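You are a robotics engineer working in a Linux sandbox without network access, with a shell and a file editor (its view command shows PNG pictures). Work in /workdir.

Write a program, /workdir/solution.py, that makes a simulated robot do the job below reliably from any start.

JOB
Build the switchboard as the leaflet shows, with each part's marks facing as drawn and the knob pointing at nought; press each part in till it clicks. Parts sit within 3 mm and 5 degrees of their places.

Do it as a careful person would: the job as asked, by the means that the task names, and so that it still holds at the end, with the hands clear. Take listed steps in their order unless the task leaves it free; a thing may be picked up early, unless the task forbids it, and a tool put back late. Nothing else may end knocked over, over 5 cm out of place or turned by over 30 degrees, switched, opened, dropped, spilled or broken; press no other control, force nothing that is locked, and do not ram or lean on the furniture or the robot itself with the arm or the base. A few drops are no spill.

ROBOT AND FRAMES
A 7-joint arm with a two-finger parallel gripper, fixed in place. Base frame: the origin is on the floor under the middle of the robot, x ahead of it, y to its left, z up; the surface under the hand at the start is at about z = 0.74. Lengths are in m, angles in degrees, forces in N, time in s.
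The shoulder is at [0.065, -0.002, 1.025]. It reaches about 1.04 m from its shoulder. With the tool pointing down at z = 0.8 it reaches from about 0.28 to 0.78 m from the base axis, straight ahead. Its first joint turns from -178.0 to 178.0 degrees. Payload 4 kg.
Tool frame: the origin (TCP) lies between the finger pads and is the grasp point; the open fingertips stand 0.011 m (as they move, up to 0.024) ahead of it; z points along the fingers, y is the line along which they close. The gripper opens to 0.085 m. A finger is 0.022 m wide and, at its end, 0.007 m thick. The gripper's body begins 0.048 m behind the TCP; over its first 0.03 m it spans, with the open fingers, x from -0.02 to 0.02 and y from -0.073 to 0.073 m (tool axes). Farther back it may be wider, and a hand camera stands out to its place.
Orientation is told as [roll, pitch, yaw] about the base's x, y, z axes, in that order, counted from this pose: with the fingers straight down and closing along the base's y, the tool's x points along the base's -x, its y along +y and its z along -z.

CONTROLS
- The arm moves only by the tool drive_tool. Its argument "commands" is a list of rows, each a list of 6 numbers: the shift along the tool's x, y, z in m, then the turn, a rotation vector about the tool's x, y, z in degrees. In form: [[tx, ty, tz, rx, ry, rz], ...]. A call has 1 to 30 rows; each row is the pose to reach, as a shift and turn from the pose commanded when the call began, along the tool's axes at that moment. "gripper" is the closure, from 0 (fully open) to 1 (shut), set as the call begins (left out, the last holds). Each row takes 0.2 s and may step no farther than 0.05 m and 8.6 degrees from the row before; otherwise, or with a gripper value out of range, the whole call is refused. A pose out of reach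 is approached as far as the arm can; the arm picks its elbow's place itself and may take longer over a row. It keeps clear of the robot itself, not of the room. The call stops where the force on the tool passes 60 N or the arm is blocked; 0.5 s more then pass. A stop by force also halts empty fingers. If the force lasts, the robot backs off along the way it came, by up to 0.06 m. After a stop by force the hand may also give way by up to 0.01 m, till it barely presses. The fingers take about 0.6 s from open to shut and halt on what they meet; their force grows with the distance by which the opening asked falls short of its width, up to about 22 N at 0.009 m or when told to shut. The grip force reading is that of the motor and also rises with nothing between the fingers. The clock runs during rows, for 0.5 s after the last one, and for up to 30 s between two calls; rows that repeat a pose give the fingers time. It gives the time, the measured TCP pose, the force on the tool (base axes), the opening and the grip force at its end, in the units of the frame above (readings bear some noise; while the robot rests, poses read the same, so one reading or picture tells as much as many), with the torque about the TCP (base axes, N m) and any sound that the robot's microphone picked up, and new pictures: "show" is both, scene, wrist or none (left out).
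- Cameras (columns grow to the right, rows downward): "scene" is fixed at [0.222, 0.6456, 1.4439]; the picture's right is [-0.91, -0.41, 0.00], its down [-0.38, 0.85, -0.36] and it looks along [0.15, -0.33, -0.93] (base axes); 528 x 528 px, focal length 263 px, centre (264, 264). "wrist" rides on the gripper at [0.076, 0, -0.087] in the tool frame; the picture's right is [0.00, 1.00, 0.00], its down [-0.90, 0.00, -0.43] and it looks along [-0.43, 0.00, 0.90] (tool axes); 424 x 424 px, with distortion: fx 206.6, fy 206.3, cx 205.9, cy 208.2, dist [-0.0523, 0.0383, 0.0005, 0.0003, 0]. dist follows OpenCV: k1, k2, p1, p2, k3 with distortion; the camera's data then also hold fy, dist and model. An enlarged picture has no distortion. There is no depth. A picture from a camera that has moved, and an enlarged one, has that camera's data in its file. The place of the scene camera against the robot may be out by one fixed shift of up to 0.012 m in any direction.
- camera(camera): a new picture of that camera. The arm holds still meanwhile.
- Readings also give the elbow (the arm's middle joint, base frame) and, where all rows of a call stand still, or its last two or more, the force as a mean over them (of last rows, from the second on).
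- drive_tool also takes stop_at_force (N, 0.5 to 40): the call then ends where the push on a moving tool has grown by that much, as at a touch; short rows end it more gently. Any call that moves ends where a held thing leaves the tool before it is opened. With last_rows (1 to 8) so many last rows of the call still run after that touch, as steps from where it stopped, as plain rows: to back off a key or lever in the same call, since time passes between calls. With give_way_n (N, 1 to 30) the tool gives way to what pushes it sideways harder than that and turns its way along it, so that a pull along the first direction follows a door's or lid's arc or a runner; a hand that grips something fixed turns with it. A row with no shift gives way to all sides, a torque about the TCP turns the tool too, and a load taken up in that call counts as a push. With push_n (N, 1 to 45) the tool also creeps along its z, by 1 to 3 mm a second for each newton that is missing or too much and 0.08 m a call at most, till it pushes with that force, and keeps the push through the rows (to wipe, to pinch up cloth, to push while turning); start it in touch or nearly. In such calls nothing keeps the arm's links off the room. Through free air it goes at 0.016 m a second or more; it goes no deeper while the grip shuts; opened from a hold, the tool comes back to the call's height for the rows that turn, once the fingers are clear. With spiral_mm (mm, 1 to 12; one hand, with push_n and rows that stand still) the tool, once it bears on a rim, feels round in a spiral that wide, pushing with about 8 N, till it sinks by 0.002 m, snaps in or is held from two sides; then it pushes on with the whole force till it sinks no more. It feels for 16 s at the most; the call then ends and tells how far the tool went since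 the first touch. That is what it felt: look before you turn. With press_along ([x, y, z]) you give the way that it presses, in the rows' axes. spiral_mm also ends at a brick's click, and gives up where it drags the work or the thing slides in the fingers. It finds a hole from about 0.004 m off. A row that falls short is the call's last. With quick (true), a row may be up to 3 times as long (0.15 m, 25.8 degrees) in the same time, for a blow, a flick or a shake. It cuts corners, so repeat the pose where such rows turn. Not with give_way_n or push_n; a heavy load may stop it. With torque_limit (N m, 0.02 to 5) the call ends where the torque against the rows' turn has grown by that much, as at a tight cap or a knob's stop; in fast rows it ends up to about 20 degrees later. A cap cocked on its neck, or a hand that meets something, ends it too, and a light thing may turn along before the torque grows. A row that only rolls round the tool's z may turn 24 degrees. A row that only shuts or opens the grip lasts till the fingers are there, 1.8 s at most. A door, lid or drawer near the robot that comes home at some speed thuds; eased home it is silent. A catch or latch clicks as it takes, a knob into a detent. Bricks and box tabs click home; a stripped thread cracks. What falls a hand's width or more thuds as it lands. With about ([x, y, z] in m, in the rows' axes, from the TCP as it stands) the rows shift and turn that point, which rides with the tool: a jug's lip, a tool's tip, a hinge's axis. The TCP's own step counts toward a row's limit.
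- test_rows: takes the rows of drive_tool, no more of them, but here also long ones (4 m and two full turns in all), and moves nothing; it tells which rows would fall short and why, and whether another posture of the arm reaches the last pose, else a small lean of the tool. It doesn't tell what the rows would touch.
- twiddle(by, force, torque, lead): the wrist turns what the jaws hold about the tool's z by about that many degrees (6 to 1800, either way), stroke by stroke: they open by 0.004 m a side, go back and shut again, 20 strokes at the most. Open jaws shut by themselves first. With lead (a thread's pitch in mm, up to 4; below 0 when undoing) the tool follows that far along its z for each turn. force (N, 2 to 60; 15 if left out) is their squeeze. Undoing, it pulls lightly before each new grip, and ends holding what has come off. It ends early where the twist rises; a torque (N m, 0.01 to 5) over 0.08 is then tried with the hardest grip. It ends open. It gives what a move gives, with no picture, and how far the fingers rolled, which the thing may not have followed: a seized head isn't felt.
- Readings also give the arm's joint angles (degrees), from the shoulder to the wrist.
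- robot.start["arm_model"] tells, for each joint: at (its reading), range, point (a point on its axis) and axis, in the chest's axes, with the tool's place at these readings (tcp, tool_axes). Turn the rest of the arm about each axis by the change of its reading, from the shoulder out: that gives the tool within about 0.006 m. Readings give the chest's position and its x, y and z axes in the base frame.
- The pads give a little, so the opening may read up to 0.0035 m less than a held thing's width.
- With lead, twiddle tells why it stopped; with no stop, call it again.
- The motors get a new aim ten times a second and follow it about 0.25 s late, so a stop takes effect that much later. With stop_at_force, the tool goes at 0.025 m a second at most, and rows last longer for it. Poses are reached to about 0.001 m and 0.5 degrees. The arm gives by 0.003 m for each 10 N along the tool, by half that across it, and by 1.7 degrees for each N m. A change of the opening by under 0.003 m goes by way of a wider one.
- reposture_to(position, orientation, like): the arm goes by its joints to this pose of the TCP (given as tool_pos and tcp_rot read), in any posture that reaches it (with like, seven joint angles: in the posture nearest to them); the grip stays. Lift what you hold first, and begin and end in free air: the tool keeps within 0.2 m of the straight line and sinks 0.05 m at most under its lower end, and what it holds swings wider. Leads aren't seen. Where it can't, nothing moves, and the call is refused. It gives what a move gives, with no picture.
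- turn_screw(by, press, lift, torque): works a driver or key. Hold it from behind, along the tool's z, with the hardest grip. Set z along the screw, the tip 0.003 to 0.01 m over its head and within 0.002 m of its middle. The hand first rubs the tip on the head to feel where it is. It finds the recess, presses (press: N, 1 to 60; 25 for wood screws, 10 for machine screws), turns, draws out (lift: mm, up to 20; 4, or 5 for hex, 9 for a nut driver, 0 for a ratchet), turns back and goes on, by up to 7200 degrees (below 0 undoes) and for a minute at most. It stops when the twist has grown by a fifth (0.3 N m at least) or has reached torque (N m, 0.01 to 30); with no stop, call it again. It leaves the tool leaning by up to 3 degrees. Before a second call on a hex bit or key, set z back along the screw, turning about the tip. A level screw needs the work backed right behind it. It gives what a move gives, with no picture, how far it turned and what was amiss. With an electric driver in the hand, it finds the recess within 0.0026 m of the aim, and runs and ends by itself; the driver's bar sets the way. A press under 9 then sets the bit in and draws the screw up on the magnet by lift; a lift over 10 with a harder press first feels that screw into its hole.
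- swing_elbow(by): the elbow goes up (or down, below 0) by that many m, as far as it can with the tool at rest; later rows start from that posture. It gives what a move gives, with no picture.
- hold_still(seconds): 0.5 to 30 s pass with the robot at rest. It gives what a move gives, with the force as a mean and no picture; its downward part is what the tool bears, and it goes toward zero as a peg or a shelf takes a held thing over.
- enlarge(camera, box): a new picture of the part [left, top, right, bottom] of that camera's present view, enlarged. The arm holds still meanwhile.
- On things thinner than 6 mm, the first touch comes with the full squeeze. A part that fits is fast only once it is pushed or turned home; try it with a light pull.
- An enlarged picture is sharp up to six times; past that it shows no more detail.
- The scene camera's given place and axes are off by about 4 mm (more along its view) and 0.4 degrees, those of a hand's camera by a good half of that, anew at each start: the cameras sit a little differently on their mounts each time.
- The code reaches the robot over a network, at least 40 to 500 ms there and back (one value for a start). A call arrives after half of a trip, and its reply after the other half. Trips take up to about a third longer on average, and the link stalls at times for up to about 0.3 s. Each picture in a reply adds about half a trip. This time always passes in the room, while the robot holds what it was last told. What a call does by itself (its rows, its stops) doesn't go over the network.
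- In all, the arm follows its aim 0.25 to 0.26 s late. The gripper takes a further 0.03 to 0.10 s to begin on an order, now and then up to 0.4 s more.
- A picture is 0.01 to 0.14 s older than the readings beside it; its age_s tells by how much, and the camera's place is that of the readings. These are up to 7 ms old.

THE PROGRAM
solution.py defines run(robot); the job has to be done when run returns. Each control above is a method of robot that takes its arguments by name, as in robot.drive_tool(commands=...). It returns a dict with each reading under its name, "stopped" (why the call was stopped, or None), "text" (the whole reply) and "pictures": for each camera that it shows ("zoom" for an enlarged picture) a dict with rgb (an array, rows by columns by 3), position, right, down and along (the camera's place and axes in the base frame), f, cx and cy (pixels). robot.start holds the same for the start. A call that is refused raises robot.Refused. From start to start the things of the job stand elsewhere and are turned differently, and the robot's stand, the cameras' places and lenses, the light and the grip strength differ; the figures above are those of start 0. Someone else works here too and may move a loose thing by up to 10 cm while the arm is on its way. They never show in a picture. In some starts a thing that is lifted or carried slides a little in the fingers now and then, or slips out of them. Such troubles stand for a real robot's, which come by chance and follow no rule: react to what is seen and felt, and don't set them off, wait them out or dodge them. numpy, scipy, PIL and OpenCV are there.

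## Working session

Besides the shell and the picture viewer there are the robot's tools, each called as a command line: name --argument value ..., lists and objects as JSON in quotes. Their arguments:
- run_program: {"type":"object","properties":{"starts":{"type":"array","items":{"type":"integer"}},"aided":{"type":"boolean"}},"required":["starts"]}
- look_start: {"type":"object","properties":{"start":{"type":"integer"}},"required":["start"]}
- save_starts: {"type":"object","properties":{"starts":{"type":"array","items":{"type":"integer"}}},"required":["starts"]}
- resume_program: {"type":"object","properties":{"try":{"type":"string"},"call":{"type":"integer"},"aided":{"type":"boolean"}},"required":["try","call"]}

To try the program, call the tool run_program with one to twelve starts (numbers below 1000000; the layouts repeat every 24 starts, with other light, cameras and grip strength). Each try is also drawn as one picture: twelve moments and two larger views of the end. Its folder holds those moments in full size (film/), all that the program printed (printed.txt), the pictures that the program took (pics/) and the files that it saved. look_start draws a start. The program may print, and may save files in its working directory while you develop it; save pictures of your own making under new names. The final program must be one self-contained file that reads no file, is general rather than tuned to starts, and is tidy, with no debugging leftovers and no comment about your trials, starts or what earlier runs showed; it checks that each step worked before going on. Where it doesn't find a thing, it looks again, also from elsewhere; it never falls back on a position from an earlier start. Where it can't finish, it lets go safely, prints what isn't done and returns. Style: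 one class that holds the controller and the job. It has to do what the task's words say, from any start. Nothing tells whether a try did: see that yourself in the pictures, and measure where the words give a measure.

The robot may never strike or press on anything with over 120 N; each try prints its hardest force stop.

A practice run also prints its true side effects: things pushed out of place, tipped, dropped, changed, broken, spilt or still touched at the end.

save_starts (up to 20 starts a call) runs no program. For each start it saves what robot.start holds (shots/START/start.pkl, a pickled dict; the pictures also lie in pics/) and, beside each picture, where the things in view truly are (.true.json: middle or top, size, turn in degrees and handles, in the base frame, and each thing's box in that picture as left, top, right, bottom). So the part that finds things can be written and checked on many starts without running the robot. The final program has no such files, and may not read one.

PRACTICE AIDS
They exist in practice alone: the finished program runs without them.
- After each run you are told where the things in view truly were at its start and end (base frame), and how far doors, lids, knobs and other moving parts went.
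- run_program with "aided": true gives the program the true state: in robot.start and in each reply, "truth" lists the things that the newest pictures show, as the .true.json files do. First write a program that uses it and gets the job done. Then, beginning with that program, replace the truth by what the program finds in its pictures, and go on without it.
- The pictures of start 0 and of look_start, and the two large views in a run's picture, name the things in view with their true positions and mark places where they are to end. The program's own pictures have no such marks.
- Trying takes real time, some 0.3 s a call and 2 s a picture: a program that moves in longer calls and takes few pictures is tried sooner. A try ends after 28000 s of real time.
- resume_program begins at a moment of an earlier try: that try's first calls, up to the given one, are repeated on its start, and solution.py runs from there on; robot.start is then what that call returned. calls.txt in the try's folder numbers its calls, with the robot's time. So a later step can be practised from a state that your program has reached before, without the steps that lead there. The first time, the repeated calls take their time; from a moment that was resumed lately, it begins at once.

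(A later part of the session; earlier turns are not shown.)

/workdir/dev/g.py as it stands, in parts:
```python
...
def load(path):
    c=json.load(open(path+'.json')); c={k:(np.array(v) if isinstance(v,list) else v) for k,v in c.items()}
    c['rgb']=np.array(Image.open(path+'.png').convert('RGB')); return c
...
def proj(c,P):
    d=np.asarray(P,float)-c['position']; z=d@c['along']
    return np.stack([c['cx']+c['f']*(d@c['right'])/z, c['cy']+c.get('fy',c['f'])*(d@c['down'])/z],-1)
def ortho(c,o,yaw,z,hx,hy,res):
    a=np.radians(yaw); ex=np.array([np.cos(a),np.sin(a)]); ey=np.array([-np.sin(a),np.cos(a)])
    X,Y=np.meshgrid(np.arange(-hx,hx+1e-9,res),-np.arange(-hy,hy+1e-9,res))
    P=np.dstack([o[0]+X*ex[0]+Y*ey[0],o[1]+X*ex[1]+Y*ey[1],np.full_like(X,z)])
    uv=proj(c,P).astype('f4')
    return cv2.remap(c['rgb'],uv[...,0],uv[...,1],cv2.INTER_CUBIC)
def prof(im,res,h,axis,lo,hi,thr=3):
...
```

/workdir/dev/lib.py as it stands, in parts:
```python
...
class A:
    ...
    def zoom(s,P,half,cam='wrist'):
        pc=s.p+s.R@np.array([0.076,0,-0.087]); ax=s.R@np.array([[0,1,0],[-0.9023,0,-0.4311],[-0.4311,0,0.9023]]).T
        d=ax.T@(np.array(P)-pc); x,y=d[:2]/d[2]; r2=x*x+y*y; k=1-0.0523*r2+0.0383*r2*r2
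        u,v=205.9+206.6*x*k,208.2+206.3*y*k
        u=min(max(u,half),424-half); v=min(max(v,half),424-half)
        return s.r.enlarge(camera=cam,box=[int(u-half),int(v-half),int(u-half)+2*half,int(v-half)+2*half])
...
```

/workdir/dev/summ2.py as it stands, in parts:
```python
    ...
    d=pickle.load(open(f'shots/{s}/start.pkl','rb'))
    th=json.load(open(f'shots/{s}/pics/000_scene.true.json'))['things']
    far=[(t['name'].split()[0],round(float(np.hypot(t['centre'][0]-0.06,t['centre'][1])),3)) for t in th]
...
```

run_program --starts '[10]'

```text
start 10: the program ran to its end; ended at 84 s after 68 calls; force stops 0; side effects: none; picture: runs/009_start10/film.png
truly, at the start (base frame, m): green earth terminal middle [0.433, -0.25, 0.748], turned 109.0 degrees; blue neutral terminal middle [0.425, -0.333, 0.748], turned 34.0 degrees; grid frame middle [0.767, 0.242, 0.745], turned 92.0 degrees; socket module middle [0.559, 0.232, 0.757], turned -1.0 degrees; rocker switch middle [0.552, 0.127, 0.759], turned -92.0 degrees; rocker switch middle [0.593, 0.173, 0.759], turned -102.0 degrees; fan regulator middle [0.552, 0.361, 0.762], turned -165.0 degrees; rocker switch middle [0.577, 0.079, 0.759], turned 62.0 degrees; rocker switch middle [0.447, 0.192, 0.759], turned -102.0 degrees; fuse module middle [0.37, -0.074, 0.757], turned 85.0 degrees; red indicator middle [0.624, -0.32, 0.759], turned 39.0 degrees; bell push middle [0.469, -0.173, 0.76], turned 20.0 degrees; usb module middle [0.843, -0.221, 0.757], turned 61.0 degrees; usb module middle [0.518, -0.362, 0.757], turned 148.0 degrees; rocker switch middle [0.375, 0.02, 0.759], turned -147.0 degrees; socket module middle [0.561, -0.286, 0.757], turned 95.0 degrees
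truly, at the end (base frame, m): green earth terminal middle [0.433, -0.25, 0.748], turned 109.0 degrees; blue neutral terminal middle [0.425, -0.333, 0.748], turned 34.0 degrees; grid frame middle [0.767, 0.242, 0.745], turned 92.0 degrees; socket module middle [0.559, 0.232, 0.757], turned -1.0 degrees; rocker switch middle [0.552, 0.127, 0.759], turned -92.0 degrees; fan regulator middle [0.552, 0.361, 0.762], turned -165.0 degrees; rocker switch middle [0.577, 0.079, 0.759], turned 62.0 degrees; rocker switch middle [0.447, 0.192, 0.759], turned -102.0 degrees; fuse module middle [0.37, -0.074, 0.757], turned 85.0 degrees; red indicator middle [0.624, -0.32, 0.759], turned 39.0 degrees; bell push middle [0.469, -0.173, 0.76], turned 20.0 degrees; usb module middle [0.843, -0.221, 0.757], turned 61.0 degrees; usb module middle [0.518, -0.362, 0.757], turned 148.0 degrees; rocker switch middle [0.375, 0.02, 0.759], turned -147.0 degrees; socket module middle [0.561, -0.286, 0.757], turned 95.0 degrees; regulator knob middle [0.61, -0.39, 0.748], turned 170.0 degrees
/workdir/runs/009_start10 True 1797909235.404465
go [ 0.5  1.8 -2. ] [0.1, -0.1, 180.0]
again [ 0.4  1.3 -1.5] [-0.1, 0.0, 180.0]
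2s [ 0.4  1.3 -1.5] [-0.1, 0.0, 180.0]
corr [-0.2 -0.6  0.8]
corr [ 0.5  0.  -0.3]
corr [-0.8  0.2  0.8]
go [ 0.2  0.  -0.3] [0.0, -0.1, 180.0]
again [ 0.  -0.2 -0.1] [-0.1, 0.0, 180.0]
2s [ 0.  -0.2 -0.2] [-0.1, 0.0, 179.9]
corr [ 0.  -0.4  1. ]
corr [ 0.  -0.4 -0.5]
corr [ 0.6  0.9 -0.7]
go [0.1 0.7 0. ] [-0.1, 0.1, 179.9]
again [ 0.   0.9 -0.1] [-0.1, 0.0, 179.9]
2s [ 0.   0.9 -0.1] [-0.1, 0.0, 179.9]
corr [-0.4 -0.6 -0.1]
corr [-0.4 -0.5 -0.1]
corr [-0.7  0.4 -0.4]
0 0.0849 0.7 [0.4803, 0.0009, 0.7507] [0.3, 0.8, 0.7] stopped in row 7: the force on the tool changed by as much as was asked; the commanded pose now lies on the row's line, as far along as the tool got
0.3 0.0604 0.1 [0.4804, -0.0012, 0.7589] [-0.4, 0.6, 0.5] stopped in row 6: the force on the tool changed by as much as was asked; the commanded pose now lies on the row's line, as far along as the tool got
0.45 0.0473 0.5 [0.4799, 0.0004, 0.7614] [0.1, -0.3, 0.5] stopped in row 5: the force on the tool changed by as much as was asked; the commanded pose now lies on the row's line, as far along as the tool got
0.6 0.0344 0.0 [0.4804, 0.0009, 0.763] [0.5, 0.2, 0.9] stopped in row 5: the force on the tool changed by as much as was asked; the commanded pose now lies on the row's line, as far along as the tool got
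0.75 0.0214 0.0 [0.4794, -0.0013, 0.764] [-0.1, 0.4, 0.4] stopped in row 5: the force on the tool changed by as much as was asked; the commanded pose now lies on the row's line, as far along as the tool got
1.0 0.0 21.6 [0.4787, 0.0009, 0.7639] [-0.5, -0.7, 0.3] stopped in row 5: the force on the tool changed by as much as was asked; the commanded pose now lies on the row's line, as far along as the tool got
clock: 83.5
tool_pos: [0.4787, 0.0009, 0.7639]
tcp_rot: [-0.1, 0.0, 179.9]
contact_force: [-0.5, -0.7, 0.3]
moment: [0.04, 0.04, -0.02]
grip_width: 0.0
grip_force: 21.6
joint angles: [-2.0, 39.7, -2.7, 111.7, 3.4, 28.7, -3.2]
elbow: [0.3285, -0.0137, 1.3504]
joints allow a turn about the tool's z of: [240.0, -240.0]
chest position: [-0.0001, 0.0, 1.0248]
chest axes: [[1.0, 0.0, 0.0], [0.0, 1.0, 0.0], [0.0, 0.0, 1.0]]
stopped in row 5: the force on the tool changed by as much as was asked; the commanded pose now lies on the row's line, as far along as the tool got 1797909300.4658191
```

```bash
cd /workdir
cat > dev/cal.py <<'E'
import sys,glob; sys.path.insert(0,'dev')
from g import *
from scipy.optimize import least_squares
from scipy.spatial.transform import Rotation as Rot
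from scipy.ndimage import map_coordinates
def fixcam(c,m):
    A=np.array([c['right'],c['down'],c['along']]).T
    d=dict(c); d['position']=c['position']+A@m[:3]; A=A@Rot.from_rotvec(m[3:6]).as_matrix()
    d['right'],d['down'],d['along']=A.T
    if len(m)>6: d['f']=c['f']*(1+m[6])
    return d
def rect(cx,cy,hx,hy,z,n=12,mg=0.1):
    t=np.linspace(-1+mg,1-mg,n); P=[];N=[]
    for s in (1,-1):
        P+=[np.c_[cx+t*hx,np.full(n,cy+s*hy),np.full(n,z)],np.c_[np.full(n,cx+s*hx),cy+t*hy,np.full(n,z)]]
        N+=[np.tile([0,s,0.],(n,1)),np.tile([s,0,0.],(n,1))]
    return np.vstack(P),np.vstack(N)
def place(P,pose):
    R=Rot.from_euler('z',pose[3]).as_matrix(); return P@R.T+pose[:3]
def edges(c,ch,P,N,rng,sign):
    uv=proj(c,P); T=np.cross(N,[0,0,1]); t=proj(c,P+T*1e-4)-uv; t/=np.linalg.norm(t,axis=1)[:,None]
    n=np.c_[t[:,1],-t[:,0]]; dn=proj(c,P+N*1e-3)-uv; k=(dn*n).sum(1); n*=np.sign(k)[:,None]; k=abs(k)
    s=np.linspace(-1,1,61)[None]*rng*k[:,None]
    G=sum(map_coordinates(ch,[uv[:,1,None]+s*n[:,1,None]+j*t[:,1,None]-.5,uv[:,0,None]+s*n[:,0,None]+j*t[:,0,None]-.5],order=3,cval=np.nan,prefilter=False) for j in (-2,0,2))/3
    D=sign*np.gradient(G,axis=1)/(s[:,1:2]-s[:,:1]); ok=np.isfinite(D).all(1); D=np.nan_to_num(D)
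    i=np.clip(D.argmax(1),1,59); r=np.arange(len(i)); a,b,cc=D[r,i-1],D[r,i],D[r,i+1]
    x=i+np.clip(0.5*(a-cc)/(a-2*b+cc-1e-9),-1,1); off=(x/30-1)*rng*k
    return uv+n*off[:,None],n,ok&(b>2)&(i>1)&(i<59),k
if __name__=='__main__':
  V=[load(f[:-4]) for f in sorted(glob.glob('runs/009_start10/pics/*zoom.png'))]
  def model(d):
    return [rect(0,0,d[0],d[1],d[2],20),rect(-d[3],0,d[4],d[5],d[6],8,.3),rect(d[3],0,d[4],d[5],d[6],8,.3)]
  x=np.r_[np.zeros(7),0.644,-0.0865,-np.pi/2,0.118,0.076,0.046,0.05,0.0275,0.0105,0.008]
  for rng in (5,2,1,1):
    obs=[]
    for vi,c in enumerate(V):
        cf=fixcam(c,x[:7]); im=c['rgb'].astype(float)
        chs=[im.mean(2),-im[...,0],-im[...,0]]
        for mi,(P,N) in enumerate(model(x[10:])):
            pose=np.r_[x[7:9],0.74,x[9]]; Pw=place(P,pose); Nw=place(N,np.r_[0,0,0,x[9]])
            uv,n,ok,k=edges(cf,chs[mi],Pw,Nw,rng if mi==0 else min(rng,2),-1)
            ok&=((cf['position']-Pw)*Nw).sum(1)<0
            obs.append((vi,mi,uv[ok],n[ok],ok,k[ok]))
    def res(x,split=False):
        M=model(x[10:]); C=[fixcam(c,x[:7]) for c in V]
        r=[((proj(C[vi],place(M[mi][0][ok],np.r_[x[7:9],0.74,x[9]]))-uv)*n).sum(1)/k for vi,mi,uv,n,ok,k in obs]
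        return r if split else np.r_[np.concatenate(r),x[6]*FW]
    FW=float(sys.argv[1])
    s=least_squares(res,x,loss='cauchy',f_scale=0.15,x_scale=1e-3); x=s.x
    print(np.round(x[:3]*1e3,2),np.round(np.degrees(x[3:6]),3),'f %.4f'%x[6],np.round(x[7:9],4),np.degrees(x[9]).round(2),np.round(x[10:]*1e3,2),'med',np.median(abs(s.fun)).round(3))
  print([np.round(np.std(r),2) for r in res(x,True)])
  np.save('dev/m10.npy',x[:7])
E
python3 dev/cal.py 1; python3 dev/cal.py 10000
```

```text
[-0.56 -1.37  2.86] [ 0.109 -0.043 -0.082] f -0.0006 [ 0.6447 -0.0873] -89.83 [114.95  75.88  44.85  37.21  36.18  10.31   7.83] med 0.074
[-0.46 -1.36  2.84] [ 0.103 -0.058 -0.099] f -0.0011 [ 0.6447 -0.0873] -89.82 [ 115.     75.93   44.83  458.91 -385.37   10.3     7.82] med 0.058
[-0.48 -1.34  2.88] [ 0.097 -0.058 -0.084] f -0.0024 [ 0.6447 -0.0873] -89.82 [  115.12    76.      44.83   479.86   -38.27 -3170.83 -1175.92] med 0.054
[-0.49 -1.33  2.88] [ 0.1   -0.057 -0.087] f -0.0023 [ 0.6447 -0.0873] -89.82 [  115.11    76.      44.82   479.86   -38.27 -3170.83 -1175.92] med 0.054
[np.float64(0.07), np.float64(nan), np.float64(nan), np.float64(0.08), np.float64(nan), np.float64(nan), np.float64(0.14), np.float64(nan), np.float64(nan), np.float64(0.11), np.float64(nan), np.float64(nan), np.float64(0.07), np.float64(nan), np.float64(nan), np.float64(0.07), np.float64(nan), np.float64(nan), np.float64(0.07), np.float64(nan), np.float64(nan), np.float64(0.16), np.float64(nan), np.float64(nan)]
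[-0.56 -1.37  2.89] [ 0.117 -0.042 -0.08 ] f -0.0000 [ 0.6447 -0.0873] -89.83 [114.88  75.84  44.83  37.65  37.19  10.3    7.86] med 0.074
[-0.44 -1.37  2.9 ] [ 0.116 -0.059 -0.101] f -0.0000 [ 0.6447 -0.0873] -89.82 [ 114.87   75.85   44.79  360.68 -285.8    10.29    7.85] med 0.058
[-0.52 -1.36  2.95] [ 0.123 -0.049 -0.088] f -0.0000 [ 0.6447 -0.0873] -89.82 [   114.86     75.84     44.75   7196.03  -4030.73     33.66 -12420.21] med 0.057
[-0.52 -1.35  2.95] [ 0.125 -0.048 -0.09 ] f -0.0000 [ 0.6447 -0.0873] -89.82 [   114.86     75.84     44.75   7196.03  -4030.73     33.66 -12420.21] med 0.056
[np.float64(0.06), np.float64(nan), np.float64(nan), np.float64(0.08), np.float64(nan), np.float64(nan), np.float64(0.13), np.float64(nan), np.float64(nan), np.float64(0.12), np.float64(nan), np.float64(nan), np.float64(0.08), np.float64(nan), np.float64(nan), np.float64(0.07), np.float64(nan), np.float64(nan), np.float64(0.06), np.float64(nan), np.float64(nan), np.float64(0.16), np.float64(nan), np.float64(nan)]
numpy/_core/_methods.py:222: RuntimeWarning: Degrees of freedom <= 0 for slice
  ret = _var(a, axis=axis, dtype=dtype, out=out, ddof=ddof,
numpy/_core/_methods.py:180: RuntimeWarning: invalid value encountered in divide
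  arrmean = um.true_divide(arrmean, div, out=arrmean,
numpy/_core/_methods.py:214: RuntimeWarning: invalid value encountered in scalar divide
  ret = ret.dtype.type(ret / rcount)
numpy/_core/_methods.py:222: RuntimeWarning: Degrees of freedom <= 0 for slice
  ret = _var(a, axis=axis, dtype=dtype, out=out, ddof=ddof,
numpy/_core/_methods.py:180: RuntimeWarning: invalid value encountered in divide
  arrmean = um.true_divide(arrmean, div, out=arrmean,
numpy/_core/_methods.py:214: RuntimeWarning: invalid value encountered in scalar divide
  ret = ret.dtype.type(ret / rcount)
```

```bash
cd /workdir; cat > dev/t.py <<'E'
import sys; sys.path.insert(0,'dev')
from cal import *
m=np.load('dev/m10.npy')
L=lambda r,n:fixcam(load(f'runs/{r}_start10/pics/{n}_zoom'),m)
ims=[]
def show(tag,c,o,yaw,z,hx,hy,ys,xs,thr=1.5,res=0.0001):
    im=ortho(c,o,yaw,z,hx,hy,res); cam=Rot.from_euler('z',-yaw,degrees=True).apply(c['position']-np.r_[o,z])
    print(tag,'cam',np.round(cam*1e3))
    f=lambda l:' '.join('%.1f(%d)'%t for t in l)
    for y in ys: j=int((hy-y)/res); print('  x@',y,f(prof(im,res,hx,0,j-4,j+4,thr)))
    for x in xs: j=int((hx+x)/res); print('  y@',x,f(prof(im,res,hy,1,j-4,j+4,thr)))
    ims.append(im)
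if __name__=='__main__':
  show('seat',L('008','015'),[0.6447,-0.0873+.05],-89.82,0.748,0.033,0.015,[0],[0],3)
  show('frame',L('008','021'),[0.767,0.242],92,0.75,0.125,0.085,[0.037,0.0565,-0.0185],[-0.06],1.5,0.0003)
  show('frame',L('008','023'),[0.767,0.242],92,0.75,0.04,0.03,[-0.0185],[0,0.01],1.)
  show('reg',L('007','003'),[0.552,0.361],-165,0.775,0.028,0.028,[0.0],[0.0,-0.016],3)
  show('sock',L('007','008'),[0.559,0.232],-1,0.775,0.028,0.028,[-0.008,0.01],[0.0,0.009],3)
  show('rock',L('007','013'),[0.447,0.192],-102,0.775,0.028,0.028,[0,0.015],[0.0],1.5)
  show('fuse',L('007','017'),[0.37,-0.074],85,0.775,0.028,0.028,[0],[0.0],2)
  show('bell',L('007','022'),[0.469,-0.173],20,0.775,0.028,0.028,[0],[0.0],2)
  show('green',L('007','027'),[0.433,-0.25],109,0.756,0.028,0.028,[0.0035],[0.0045],2)
  show('usb',L('007','032'),[0.518,-0.362],148,0.775,0.028,0.028,[0.003,-0.015],[0.0],2)
  show('knob',L('007','036'),[0.61,-0.39],170,0.756,0.028,0.028,[0,0.008],[0.0],1)
  show('red',L('007','041'),[0.624,-0.32],39,0.775,0.028,0.028,[0],[0.0],2)
  show('carr',L('007','045'),[0.759,-0.268],179,0.764,0.028,0.028,[0],[0.0],2)
  ims=[cv2.resize(i,(300,300),interpolation=cv2.INTER_AREA) for i in ims[3:]]
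  Image.fromarray(np.vstack([np.hstack(ims[:5]),np.hstack(ims[5:])])).save('dev/a.png')
E
python3 dev/t.py
```

```text
seat cam [ 50.  67. 226.]
  x@ 0 -14.3(-7) -13.9(3) -11.4(-7) -10.5(6)
  y@ 0 13.6(-5) 12.8(-3) 10.2(7) 7.6(11) -3.7(-5) -4.8(-3) -7.4(7) -10.2(12)
frame cam [ -1. -20. 242.]
  x@ 0.037 -117.2(6) -113.6(-4) -112.4(4) -88.8(-11) -85.2(4) 79.7(-1) 81.0(-1) 85.9(-4) 89.5(11) 113.1(-3) 114.2(3) 117.9(-6)
  x@ 0.0565 -117.1(5) -113.6(-4) -112.4(4) -88.7(-14) -45.4(17) -43.8(-15) -22.9(17) -21.4(-16) -0.5(17) 1.1(-17) 44.5(17) 46.1(-17) 67.0(15) 68.6(-16) 89.5(14) 113.1(-2) 114.3(3) 117.9(-5)
  x@ -0.0185 -117.3(20) -113.7(-3) -112.6(3) -88.8(-14) -68.0(16) -66.4(-16) -45.6(15) -44.0(-13) -23.1(15) -21.4(-13) -0.7(17) 0.9(-15) 21.8(14) 23.5(-15) 43.0(3) 44.4(14) 45.9(-17) 89.2(12) 113.1(-3) 114.1(3) 117.8(-4) 120.7(-15)
  y@ -0.06 75.8(3) 72.3(-2) 71.2(3) 58.2(-14) 51.1(3) 47.8(2) 17.1(4) -16.8(-14) -21.2(2) -22.8(2) -23.6(2) -53.0(-1) -56.2(-1) -57.7(9) -58.7(-1) -70.6(-4) -71.5(5) -75.6(-15) -79.0(3)
frame cam [ -0. -22. 134.]
  x@ -0.0185 -35.7(1) -23.5(13) -22.0(-8) -20.8(-1) -1.0(12) 0.6(-10) 20.4(2) 21.5(9) 23.0(-12) 37.0(-1)
  y@ 0 17.0(-5) 16.7(5) -16.7(-2) -17.0(-3) -17.4(7) -21.1(-7) -24.3(1)
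  y@ 0.01 19.5(-1) 16.7(1) 16.2(1) -16.7(-2) -17.2(-3) -17.6(-4) -19.7(1) -20.6(1)
reg cam [ 24.  -9. 168.]
  x@ 0.0 -22.2(26) -4.1(-3) -3.4(-8) -2.7(3) -0.4(21) 0.3(-15) 2.4(-6) 2.8(10) 21.4(3) 22.2(-28)
  y@ 0.0 22.6(26) 21.4(-35) 20.7(29) 17.1(-29) 16.4(35) 3.6(3) 2.0(11) 1.4(7) 0.8(-5) -0.6(-12) -2.5(-5) -2.9(3) -15.7(-38) -16.4(32) -17.7(-28) -18.6(32) -20.0(-32) -20.7(38) -22.2(-25)
  y@ -0.016 22.6(21) 20.3(-36) 15.3(40) -6.5(-31) -7.5(12) -9.8(-22) -10.4(21) -11.5(17) -22.2(-26) -24.9(-19)
sock cam [-26.  -3. 167.]
  x@ -0.008 -22.9(26) -12.5(-23) -7.5(26) 6.4(-26) 11.5(27) 21.4(-23) 26.7(-15)
  x@ 0.01 -23.0(26) -22.2(-3) -4.5(-38) 3.2(39) 21.2(-19) 26.5(-18)
  y@ 0.0 27.2(20) 21.7(23) 21.2(4) 14.8(-39) 7.0(37) -22.9(-26)
  y@ 0.009 21.8(27) 21.3(3) -6.6(-41) -12.4(37) -22.9(-26)
rock cam [  7. -26. 170.]
  x@ 0 -10.5(25) -10.0(3) -9.5(-4) -8.7(7) 9.6(-8) 10.1(4) 10.6(2) 11.5(-27)
  x@ 0.015 -10.5(26) -10.0(1) -9.5(-3) -8.7(7) -5.6(-38) 6.4(40) 6.8(-1) 9.6(-6) 10.2(3) 11.4(-23)
  y@ 0.0 27.6(20) 21.6(22) 20.6(-1) 20.2(-1) 19.7(-5) 19.3(9) 16.0(2) 15.6(-42) 15.2(1) 12.0(-2) 11.6(41) 11.2(-2) -0.5(-2) -20.1(4) -20.5(-13) -21.0(1) -21.8(1) -22.3(5) -23.2(-24)
fuse cam [ -4.  25. 173.]
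  x@ 0 -10.8(29) -4.8(-33) -3.9(-7) 3.5(9) 4.7(9) 5.2(25) 11.2(-28)
  y@ 0.0 23.0(28) 13.5(-36) -8.4(-2) -8.7(8) -9.6(-2) -10.8(9) -12.6(22) -13.0(-2) -22.0(-24)
bell cam [ -0.  -2. 165.]
  x@ 0 -26.6(18) -10.4(30) -9.6(-3) -8.6(-2) -8.0(-9) -7.0(4) 8.9(-3) 10.0(6) 10.5(3) 11.6(-20)
  y@ 0.0 27.0(19) 22.3(24) 10.8(-2) 9.3(-3) 8.6(-6) 7.8(6) 7.4(-3) -7.8(-2) -8.6(4) -9.1(3) -9.6(2) -21.9(-4) -22.4(-24)
green cam [ -2.  -1. 190.]
  x@ 0.0035 -23.1(3) -21.9(12) -9.3(-3) -8.8(3) -0.5(-4) 0.0(5) 0.4(-2) 8.3(-7) 8.8(6) 9.2(-3) 16.7(2) 17.1(-8) 17.6(9) 18.1(-3) 21.4(-20) 21.7(3) 22.6(-4)
  y@ 0.0045 6.9(3) 5.7(-4) 5.4(23) 5.1(-5) -3.9(-19) -4.4(-8) -5.2(2) -8.8(2)
usb cam [ 37.  -1. 151.]
  x@ 0.003 -10.9(25) -3.6(-39) -2.0(9) 0.2(-13) 3.3(39) 10.1(2) 11.0(-9) 12.3(-14) 14.7(-3)
  x@ -0.015 -19.7(12) -10.7(18) -8.1(-28) -7.7(3) 8.0(26) 10.3(3) 11.1(-12) 12.4(-14) 27.0(-5) 27.5(-5)
  y@ 0.0 22.7(25) 12.3(-38) 10.6(8) -0.8(-8) -2.6(41) -10.6(-26) -17.6(30) -21.5(-5) -22.0(-23)
knob cam [116. -13. 146.]
  x@ 0 -13.2(-9) 12.9(3) 15.4(-3) 25.1(11)
  x@ 0.008 -10.3(-3) -1.9(-1) -1.4(26) 0.3(2) 0.7(-28) 9.8(1) 12.7(-2) 21.2(4)
  y@ 0.0 13.8(-8) 12.2(32) 2.6(-30) -0.2(-1) -0.6(1) -13.4(1) -14.8(4)
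red cam [-70.  97. 129.]
  x@ 0 -20.5(2) -14.7(13) -11.3(6) -10.9(3) -10.4(-4) -9.3(-2) -8.7(-3) -8.1(-8) 9.5(14) 10.7(-9)
  y@ 0.0 27.1(13) 23.0(3) 22.5(3) 22.0(-2) 18.2(-4) 17.5(-5) 17.0(2) -19.5(16) -21.9(-15)
carr cam [114. -35. 159.]
  x@ 0 -6.9(2) -6.3(2) 5.5(3) 6.5(-4) 7.2(-3) 12.9(-9) 13.9(8) 14.3(-5) 16.6(2) 16.9(-5) 18.2(6)
  y@ 0.0 14.8(6) -14.5(-2) -16.0(-4)
```

View /workdir/dev/a.png

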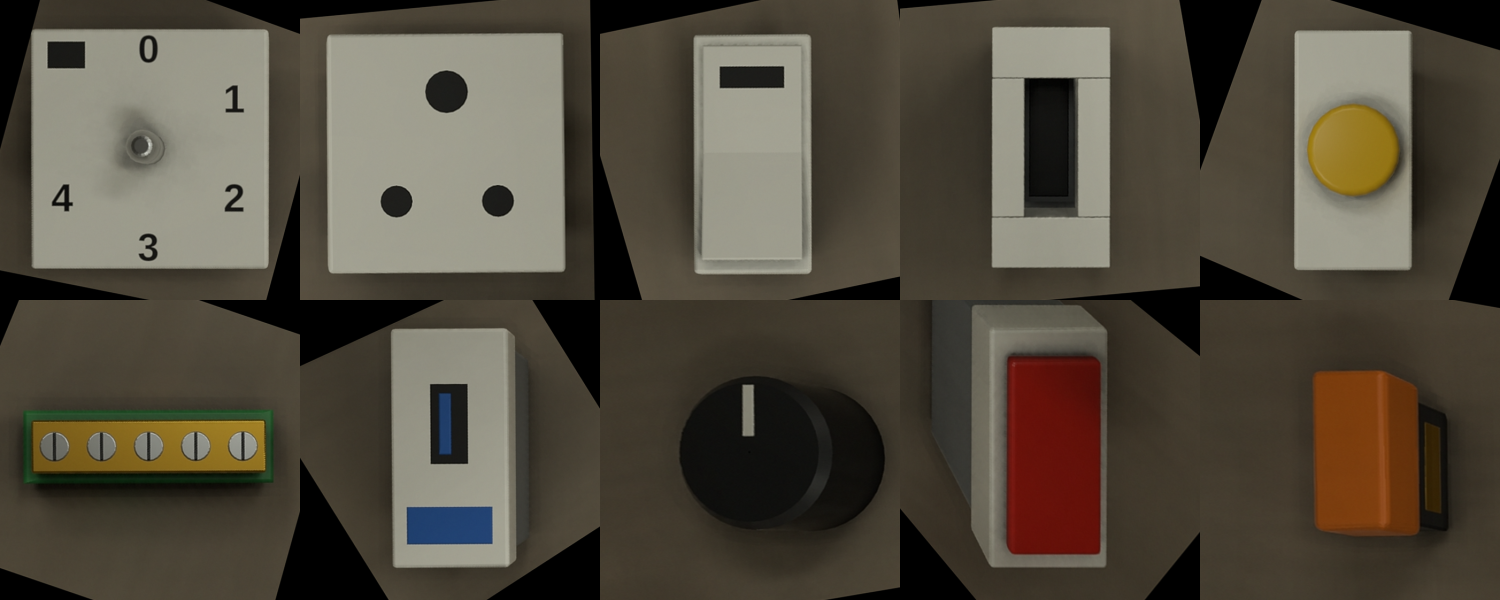

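```bash
cd /workdir; sed -i 's/0.644,-0.0865,-np.pi/0.644,-0.101,-np.pi/' dev/cal.py; python3 dev/cal.py 10000 2>&1 | tail -3; cat > dev/t2.py <<'E'
import sys; sys.path.insert(0,'dev')
from t import *
show('seat',L('008','015'),[0.6447,-0.101+.05],-89.82,0.748,0.033,0.015,[0],[0],3)
for n in ('039','045'):
    show('cover',L('008',n),[0.786,-0.486],-86,0.75,0.14,0.095,[0.037,0.0],[0.0,0.075],1.,0.0003)
show('cover',L('008','041'),[0.786,-0.486],-86,0.764,0.08,0.03,[0.0],[0.0],1.5,0.0002)
show('rim',L('008','017'),[0.6447-.07,-0.101-.11],-89.82,0.785,0.015,0.015,[0.005],[-0.005],1.5)
E
python3 dev/t2.py; python3 - <<'E'
import sys; sys.path.insert(0,'/workdir/dev')
from t import *
def tri(obs):
    A=np.zeros((3,3));b=np.zeros(3)
    for c,uv in obs:
        d=ray(c,uv); d/=np.linalg.norm(d); M=np.eye(3)-np.outer(d,d); A+=M; b+=M@c['position']
    return np.linalg.solve(A,b)
def side(tag,c,o,yaw,off,axis):
    a=np.radians(yaw); ex=np.array([np.cos(a),np.sin(a),0]); ey=np.array([-np.sin(a),np.cos(a),0])
    n,t=(ex,ey) if axis==0 else (ey,ex)
    s=np.sign((c['position']-np.r_[o,0])@n)
    U,Z=np.meshgrid(np.arange(-.03,.03,.0002),np.arange(.045,-.005,-.0002))
    P=np.r_[o,0.74]+s*off*n+U[...,None]*t+Z[...,None]*[0,0,1]; uv=proj(c,P).astype('f4')
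    im=np.clip(cv2.remap(c['rgb'],uv[...,0],uv[...,1],cv2.INTER_CUBIC)*2.,0,255).astype('u1')
    for z in range(0,45,5): im[int((45-z)/.2),:12]=(255,255,0)
    for u in range(0,300,25): im[-8:,u]=(255,255,0)
    return im
I=[side('',L('007','010'),[0.5597,0.2315],-1,0.0223,0),side('',L('007','010'),[0.5597,0.2315],-1,0.021,0),side('',L('007','015'),[0.4462,0.1917],-102,0.020,1),side('',L('007','048'),[0.759,-0.268],179,0.007,0),side('',L('007','048'),[0.759,-0.268],179,0.004,0),side('',L('007','029'),[0.433,-0.25],109,0.007,1),side('',L('007','005'),[0.552,0.361],-165,0.0,0),side('',L('007','036'),[0.61,-0.39],170,0.014,0)]
Image.fromarray(np.vstack([np.hstack(I[:4]),np.hstack(I[4:])])).save('dev/a.png')
E
```

```text
[-0.49 -1.09  2.49] [ 0.157 -0.142  0.293] f 0.0000 [ 0.6446 -0.1004] -90.23 [118.05  75.99  44.79  50.1   27.4   10.34   7.68] med 0.074
[-0.49 -1.09  2.49] [ 0.157 -0.141  0.292] f 0.0000 [ 0.6446 -0.1004] -90.23 [118.05  75.99  44.79  50.1   27.4   10.34   7.68] med 0.074
[np.float64(0.06), np.float64(0.06), np.float64(0.04), np.float64(0.09), np.float64(0.12), np.float64(0.22), np.float64(0.21), np.float64(0.09), np.float64(0.12), np.float64(0.09), np.float64(0.17), np.float64(0.06), np.float64(0.06), np.float64(0.08), np.float64(0.29), np.float64(0.09), np.float64(0.05), np.float64(0.11), np.float64(0.06), np.float64(0.21), np.float64(0.19), np.float64(0.09), np.float64(0.41), np.float64(0.2)]
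seat cam [ 36.  67. 227.]
  x@ 0 -28.2(-6) -25.4(-7) -24.4(7) 21.1(-3) 23.6(-7) 26.3(-4) 26.7(9) 29.3(3) 31.4(-44)
  y@ 0 13.9(-5) 12.9(-3) 10.4(5) 7.9(13) -3.5(-5) -4.4(-4) -7.2(9) -9.9(13)
cover cam [-15. -15. 251.]
  x@ 0.037 -138.1(2) -136.2(2) -134.7(1) -108.9(-1) -106.8(-1) -104.7(-1) -86.9(7) -82.6(1) 80.6(-1) 81.9(-1) 84.7(-6) 87.0(3) 116.9(-1) 118.2(9)
  x@ 0.0 -116.4(1) -93.7(-3) -92.5(3) -63.3(1) -57.4(1) -45.5(-1) -36.4(1) 86.4(-3) 87.7(3) 117.6(-1) 118.8(8)
  y@ 0.0 90.9(-2) 88.1(-5) 86.9(1) 67.9(-2) 66.3(7) 62.9(1) 25.9(-4) 23.7(-1) 22.0(-2) 20.9(2) 19.1(-1) 17.7(-1) 14.6(10) 13.4(6) 3.8(16) 2.5(-22) -6.8(8) -44.3(-1) -47.7(-5) -50.6(-1) -51.7(1) -53.4(9) -72.0(-3) -73.0(11)
  y@ 0.075 91.7(-2) 89.2(-5) 88.0(1) 70.0(1) 68.9(-4) 67.4(7) 64.3(1) 26.4(-3) 23.3(-1) 22.1(4) -4.5(2) -5.8(3) -9.9(1) -42.7(-1) -44.5(-1) -46.9(-4) -52.3(10) -71.1(-3) -72.1(9)
cover cam [ -98. -243.  189.]
  x@ 0.037 -102.8(4) -92.5(6) -90.8(1) -87.2(1) -85.7(1) 72.1(-1) 74.3(-1) 76.5(-1) 79.3(-1) 81.6(-3) 87.5(3) 118.4(10)
  x@ 0.0 -115.0(4) -92.6(-1) -61.4(2) -60.0(1) 87.0(4) 88.0(-4) 88.9(1) 118.9(11) 127.2(-9)
  y@ 0.0 83.5(-9) 64.6(1) 63.0(-3) 55.6(-1) 53.3(8) 50.4(1) 22.5(-6) 13.9(-1) 12.3(20) 9.6(-16) -0.5(-3) -9.6(3) -10.9(-4) -16.1(-1) -17.9(8) -20.5(1) -22.5(1) -56.4(-12) -75.6(2) -76.6(-4) -82.8(12)
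  y@ 0.075 84.5(-8) 65.7(1) 64.1(-3) 54.3(6) 18.5(-7) -8.5(1) -9.8(-4) -17.0(6) -19.5(1) -55.6(-8) -60.4(-2)
cover cam [-36. -34. 157.]
  x@ 0.0 -73.2(2) -61.7(10) -60.9(12) -60.1(-5) -55.9(1) -55.4(-1) -54.2(-1) -52.4(1) -51.8(-1) -51.2(1) -49.9(1) -49.2(-2) -48.1(-1) -47.4(1) -46.8(-2) -45.2(1) -44.5(-2) -32.6(-1) -31.3(-1) -30.7(1) -25.3(-1) -22.8(-1) -17.8(-1) -15.3(-1) -14.0(-1) -10.2(-2) -7.8(-1) -5.3(-1) 0.8(-2) 1.4(2) 2.2(-2) 2.7(2) 4.7(-3) 5.3(2) 6.0(-2) 6.6(2) 7.4(-2) 8.0(1) 8.6(-3) 9.3(2) 10.0(-3) 10.6(2) 11.2(-2) 11.8(4) 12.5(-3) 13.2(4) 13.9(-3) 14.5(2) 15.2(-3) 16.0(1) 16.6(-2) 17.4(2) 18.0(-2) 20.2(1) 52.2(-2) 69.3(-2)
  y@ 0.0 19.7(-1) 18.3(-1) 17.6(-1) 16.7(-3) 16.0(2) 11.3(9) 10.4(6) 1.3(25) 0.4(-34) -1.6(-3) -8.5(2) -9.1(-3) -10.1(4)
rim cam [-123.  138.  190.]
  x@ 0.005 -1.5(1) -0.9(2) 2.8(5) 3.3(8) 6.8(-20)
  y@ -0.005 -2.4(13) -3.0(5) -5.6(1) -6.1(-21) -11.9(-11)
```

View /workdir/dev/a.png

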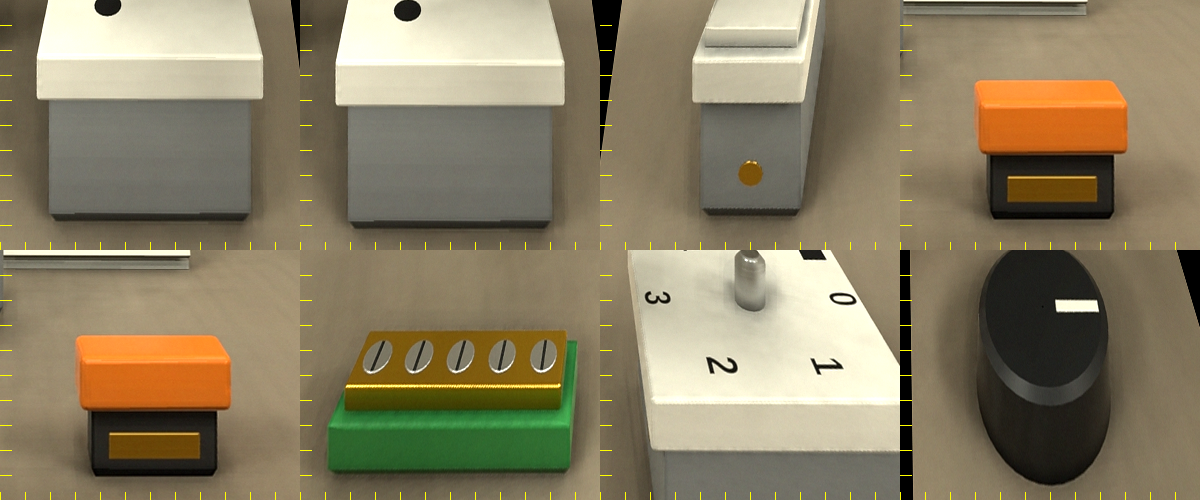

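```bash
cd /workdir
cat > dev/t2.py <<'E'
import sys; sys.path.insert(0,'dev')
from t import *
V=[L('008',n) for n in ('039','045','041','042','046')]
def model(d):
    a=[rect(0,0,d[0],d[1],d[2],20)]
    for s in (1,-1):
        P,N=rect(0,s*d[3],d[4],d[5],d[2],12); a.append((P,-N))
    return a
x=np.r_[0.786+.007,-0.486,np.radians(-86.6),0.118,0.08,0.011,0.0375,0.091,0.023]
for rng in (8,5,3,2,1,1):
    obs=[]
    for vi,c in enumerate(V):
        im=c['rgb'].astype(float)
        for mi,(P,N) in enumerate(model(x[3:])):
            Pw=place(P,np.r_[x[:2],0.74,x[2]]); Nw=place(N,np.r_[0,0,0,x[2]])
            uv,n,ok,k=edges(c,im[...,0],Pw,Nw,rng,1)
            ok&=((c['position']-Pw)*Nw).sum(1)<0
            obs.append((vi,mi,uv[ok],n[ok],ok,k[ok]))
    def res(x):
        M=model(x[3:]); return np.concatenate([((proj(V[vi],place(M[mi][0][ok],np.r_[x[:2],0.74,x[2]]))-uv)*n).sum(1)/k for vi,mi,uv,n,ok,k in obs])
    s=least_squares(res,x,loss='cauchy',f_scale=rng/5,x_scale=1e-3); x=s.x
    print(np.round(x[:2],4),np.degrees(x[2]).round(2),np.round(x[3:]*1e3,2),np.median(abs(s.fun)).round(2),len(s.fun))
show('cover',V[0],x[:2],np.degrees(x[2]),0.74+x[5],0.14,0.095,[],[],1.,0.0004)
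show('cover',V[1],x[:2],np.degrees(x[2]),0.74+x[5],0.14,0.095,[],[0.0],1.,0.0004)
show('cover',V[0],x[:2],np.degrees(x[2]),0.765,0.14,0.095,[],[0.0],1.5,0.0004)
Image.fromarray(np.clip(np.hstack(ims[:2])*2.5,0,255).astype('u1')).save('dev/a.png')
E
python3 dev/t2.py
```

```text
[ 0.793  -0.4832] -85.34 [122.9   81.27   7.38  39.5   90.28  21.5 ] 0.4 189
[ 0.7929 -0.483 ] -85.3 [122.91  81.21   7.4   39.73  90.11  21.27] 0.41 200
[ 0.7929 -0.483 ] -85.29 [122.86  81.31   7.25  39.85  90.02  21.09] 0.28 197
[ 0.793  -0.4831] -85.25 [122.78  81.47   6.96  39.53  90.07  21.25] 0.15 201
[ 0.7931 -0.4832] -85.21 [122.75  81.6    6.75  39.41  90.07  21.28] 0.04 178
[ 0.7931 -0.4832] -85.22 [122.74  81.6    6.74  39.41  90.08  21.28] 0.04 168
cover cam [-13. -22. 254.]
cover cam [ -99. -249.  192.]
  y@ 0.0 81.8(-10) 62.6(1) 60.9(-3) 53.4(-1) 51.0(9) 47.1(1) 21.5(1) 19.7(-9) 10.9(-1) 9.4(22) 6.5(-17) -3.6(-3) -12.9(3) -14.3(-4) -19.4(-1) -21.4(10) -24.2(2) -60.6(-13) -79.9(1) -81.1(-4) -87.4(14) -89.9(1)
cover cam [-13. -22. 236.]
  y@ 0.0 77.0(-2) 74.7(-5) 55.6(-2) 54.1(9) 16.0(-4) 12.7(-2) 11.4(2) 8.6(-1) 5.4(12) -4.5(15) -6.0(-25) -14.6(10) -53.0(-7) -58.4(9) -75.8(-2) -76.9(11)
```

View /workdir/dev/a.png

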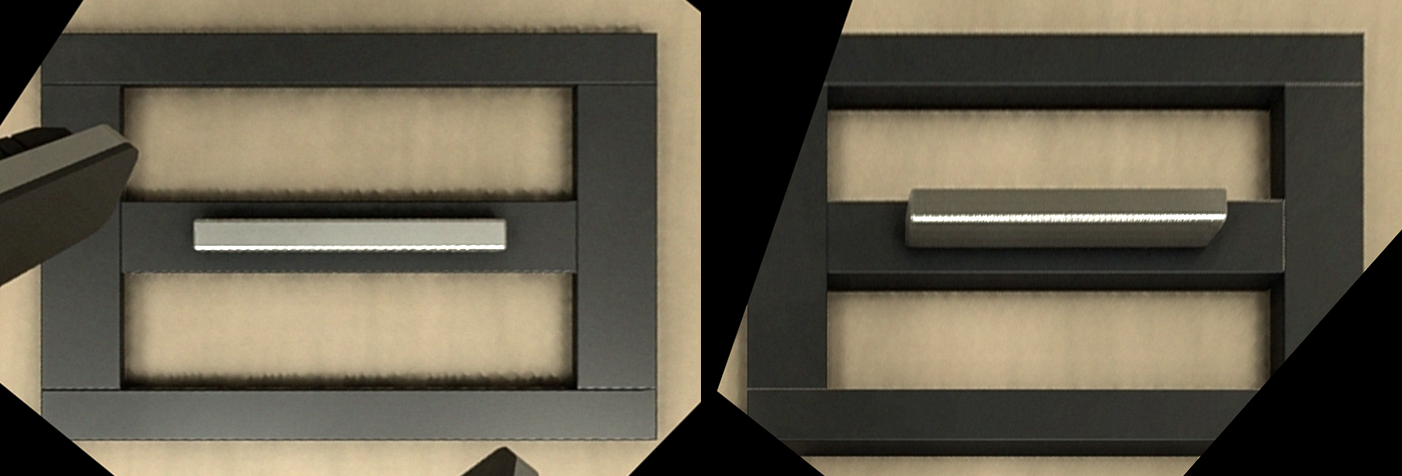

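```bash
cd /workdir
cat > dev/t3.py <<'E'
import sys,pickle; sys.path.insert(0,'dev')
from g import *
ims=[]
for s in range(24):
    c=load(f'shots/{s}/pics/000_scene')
    im=ortho(c,[0.6,0.1],-90,0.745,0.85,0.55,0.004).copy()
    cv2.putText(im,str(s),(5,20),0,0.6,(255,255,0),1)
    cv2.circle(im,(int((0.85+0.1)/.004),int((0.55+0.6-0.06)/.004)),int(0.7/.004),(0,255,0),1)
    ims.append(im)
M=np.vstack([np.hstack(ims[4*r:4*r+4]) for r in range(6)])
Image.fromarray(np.clip(M*1.4,0,255).astype('u1')).save('dev/a.png')
E
python3 dev/t3.py
```

```text
(no output)
```

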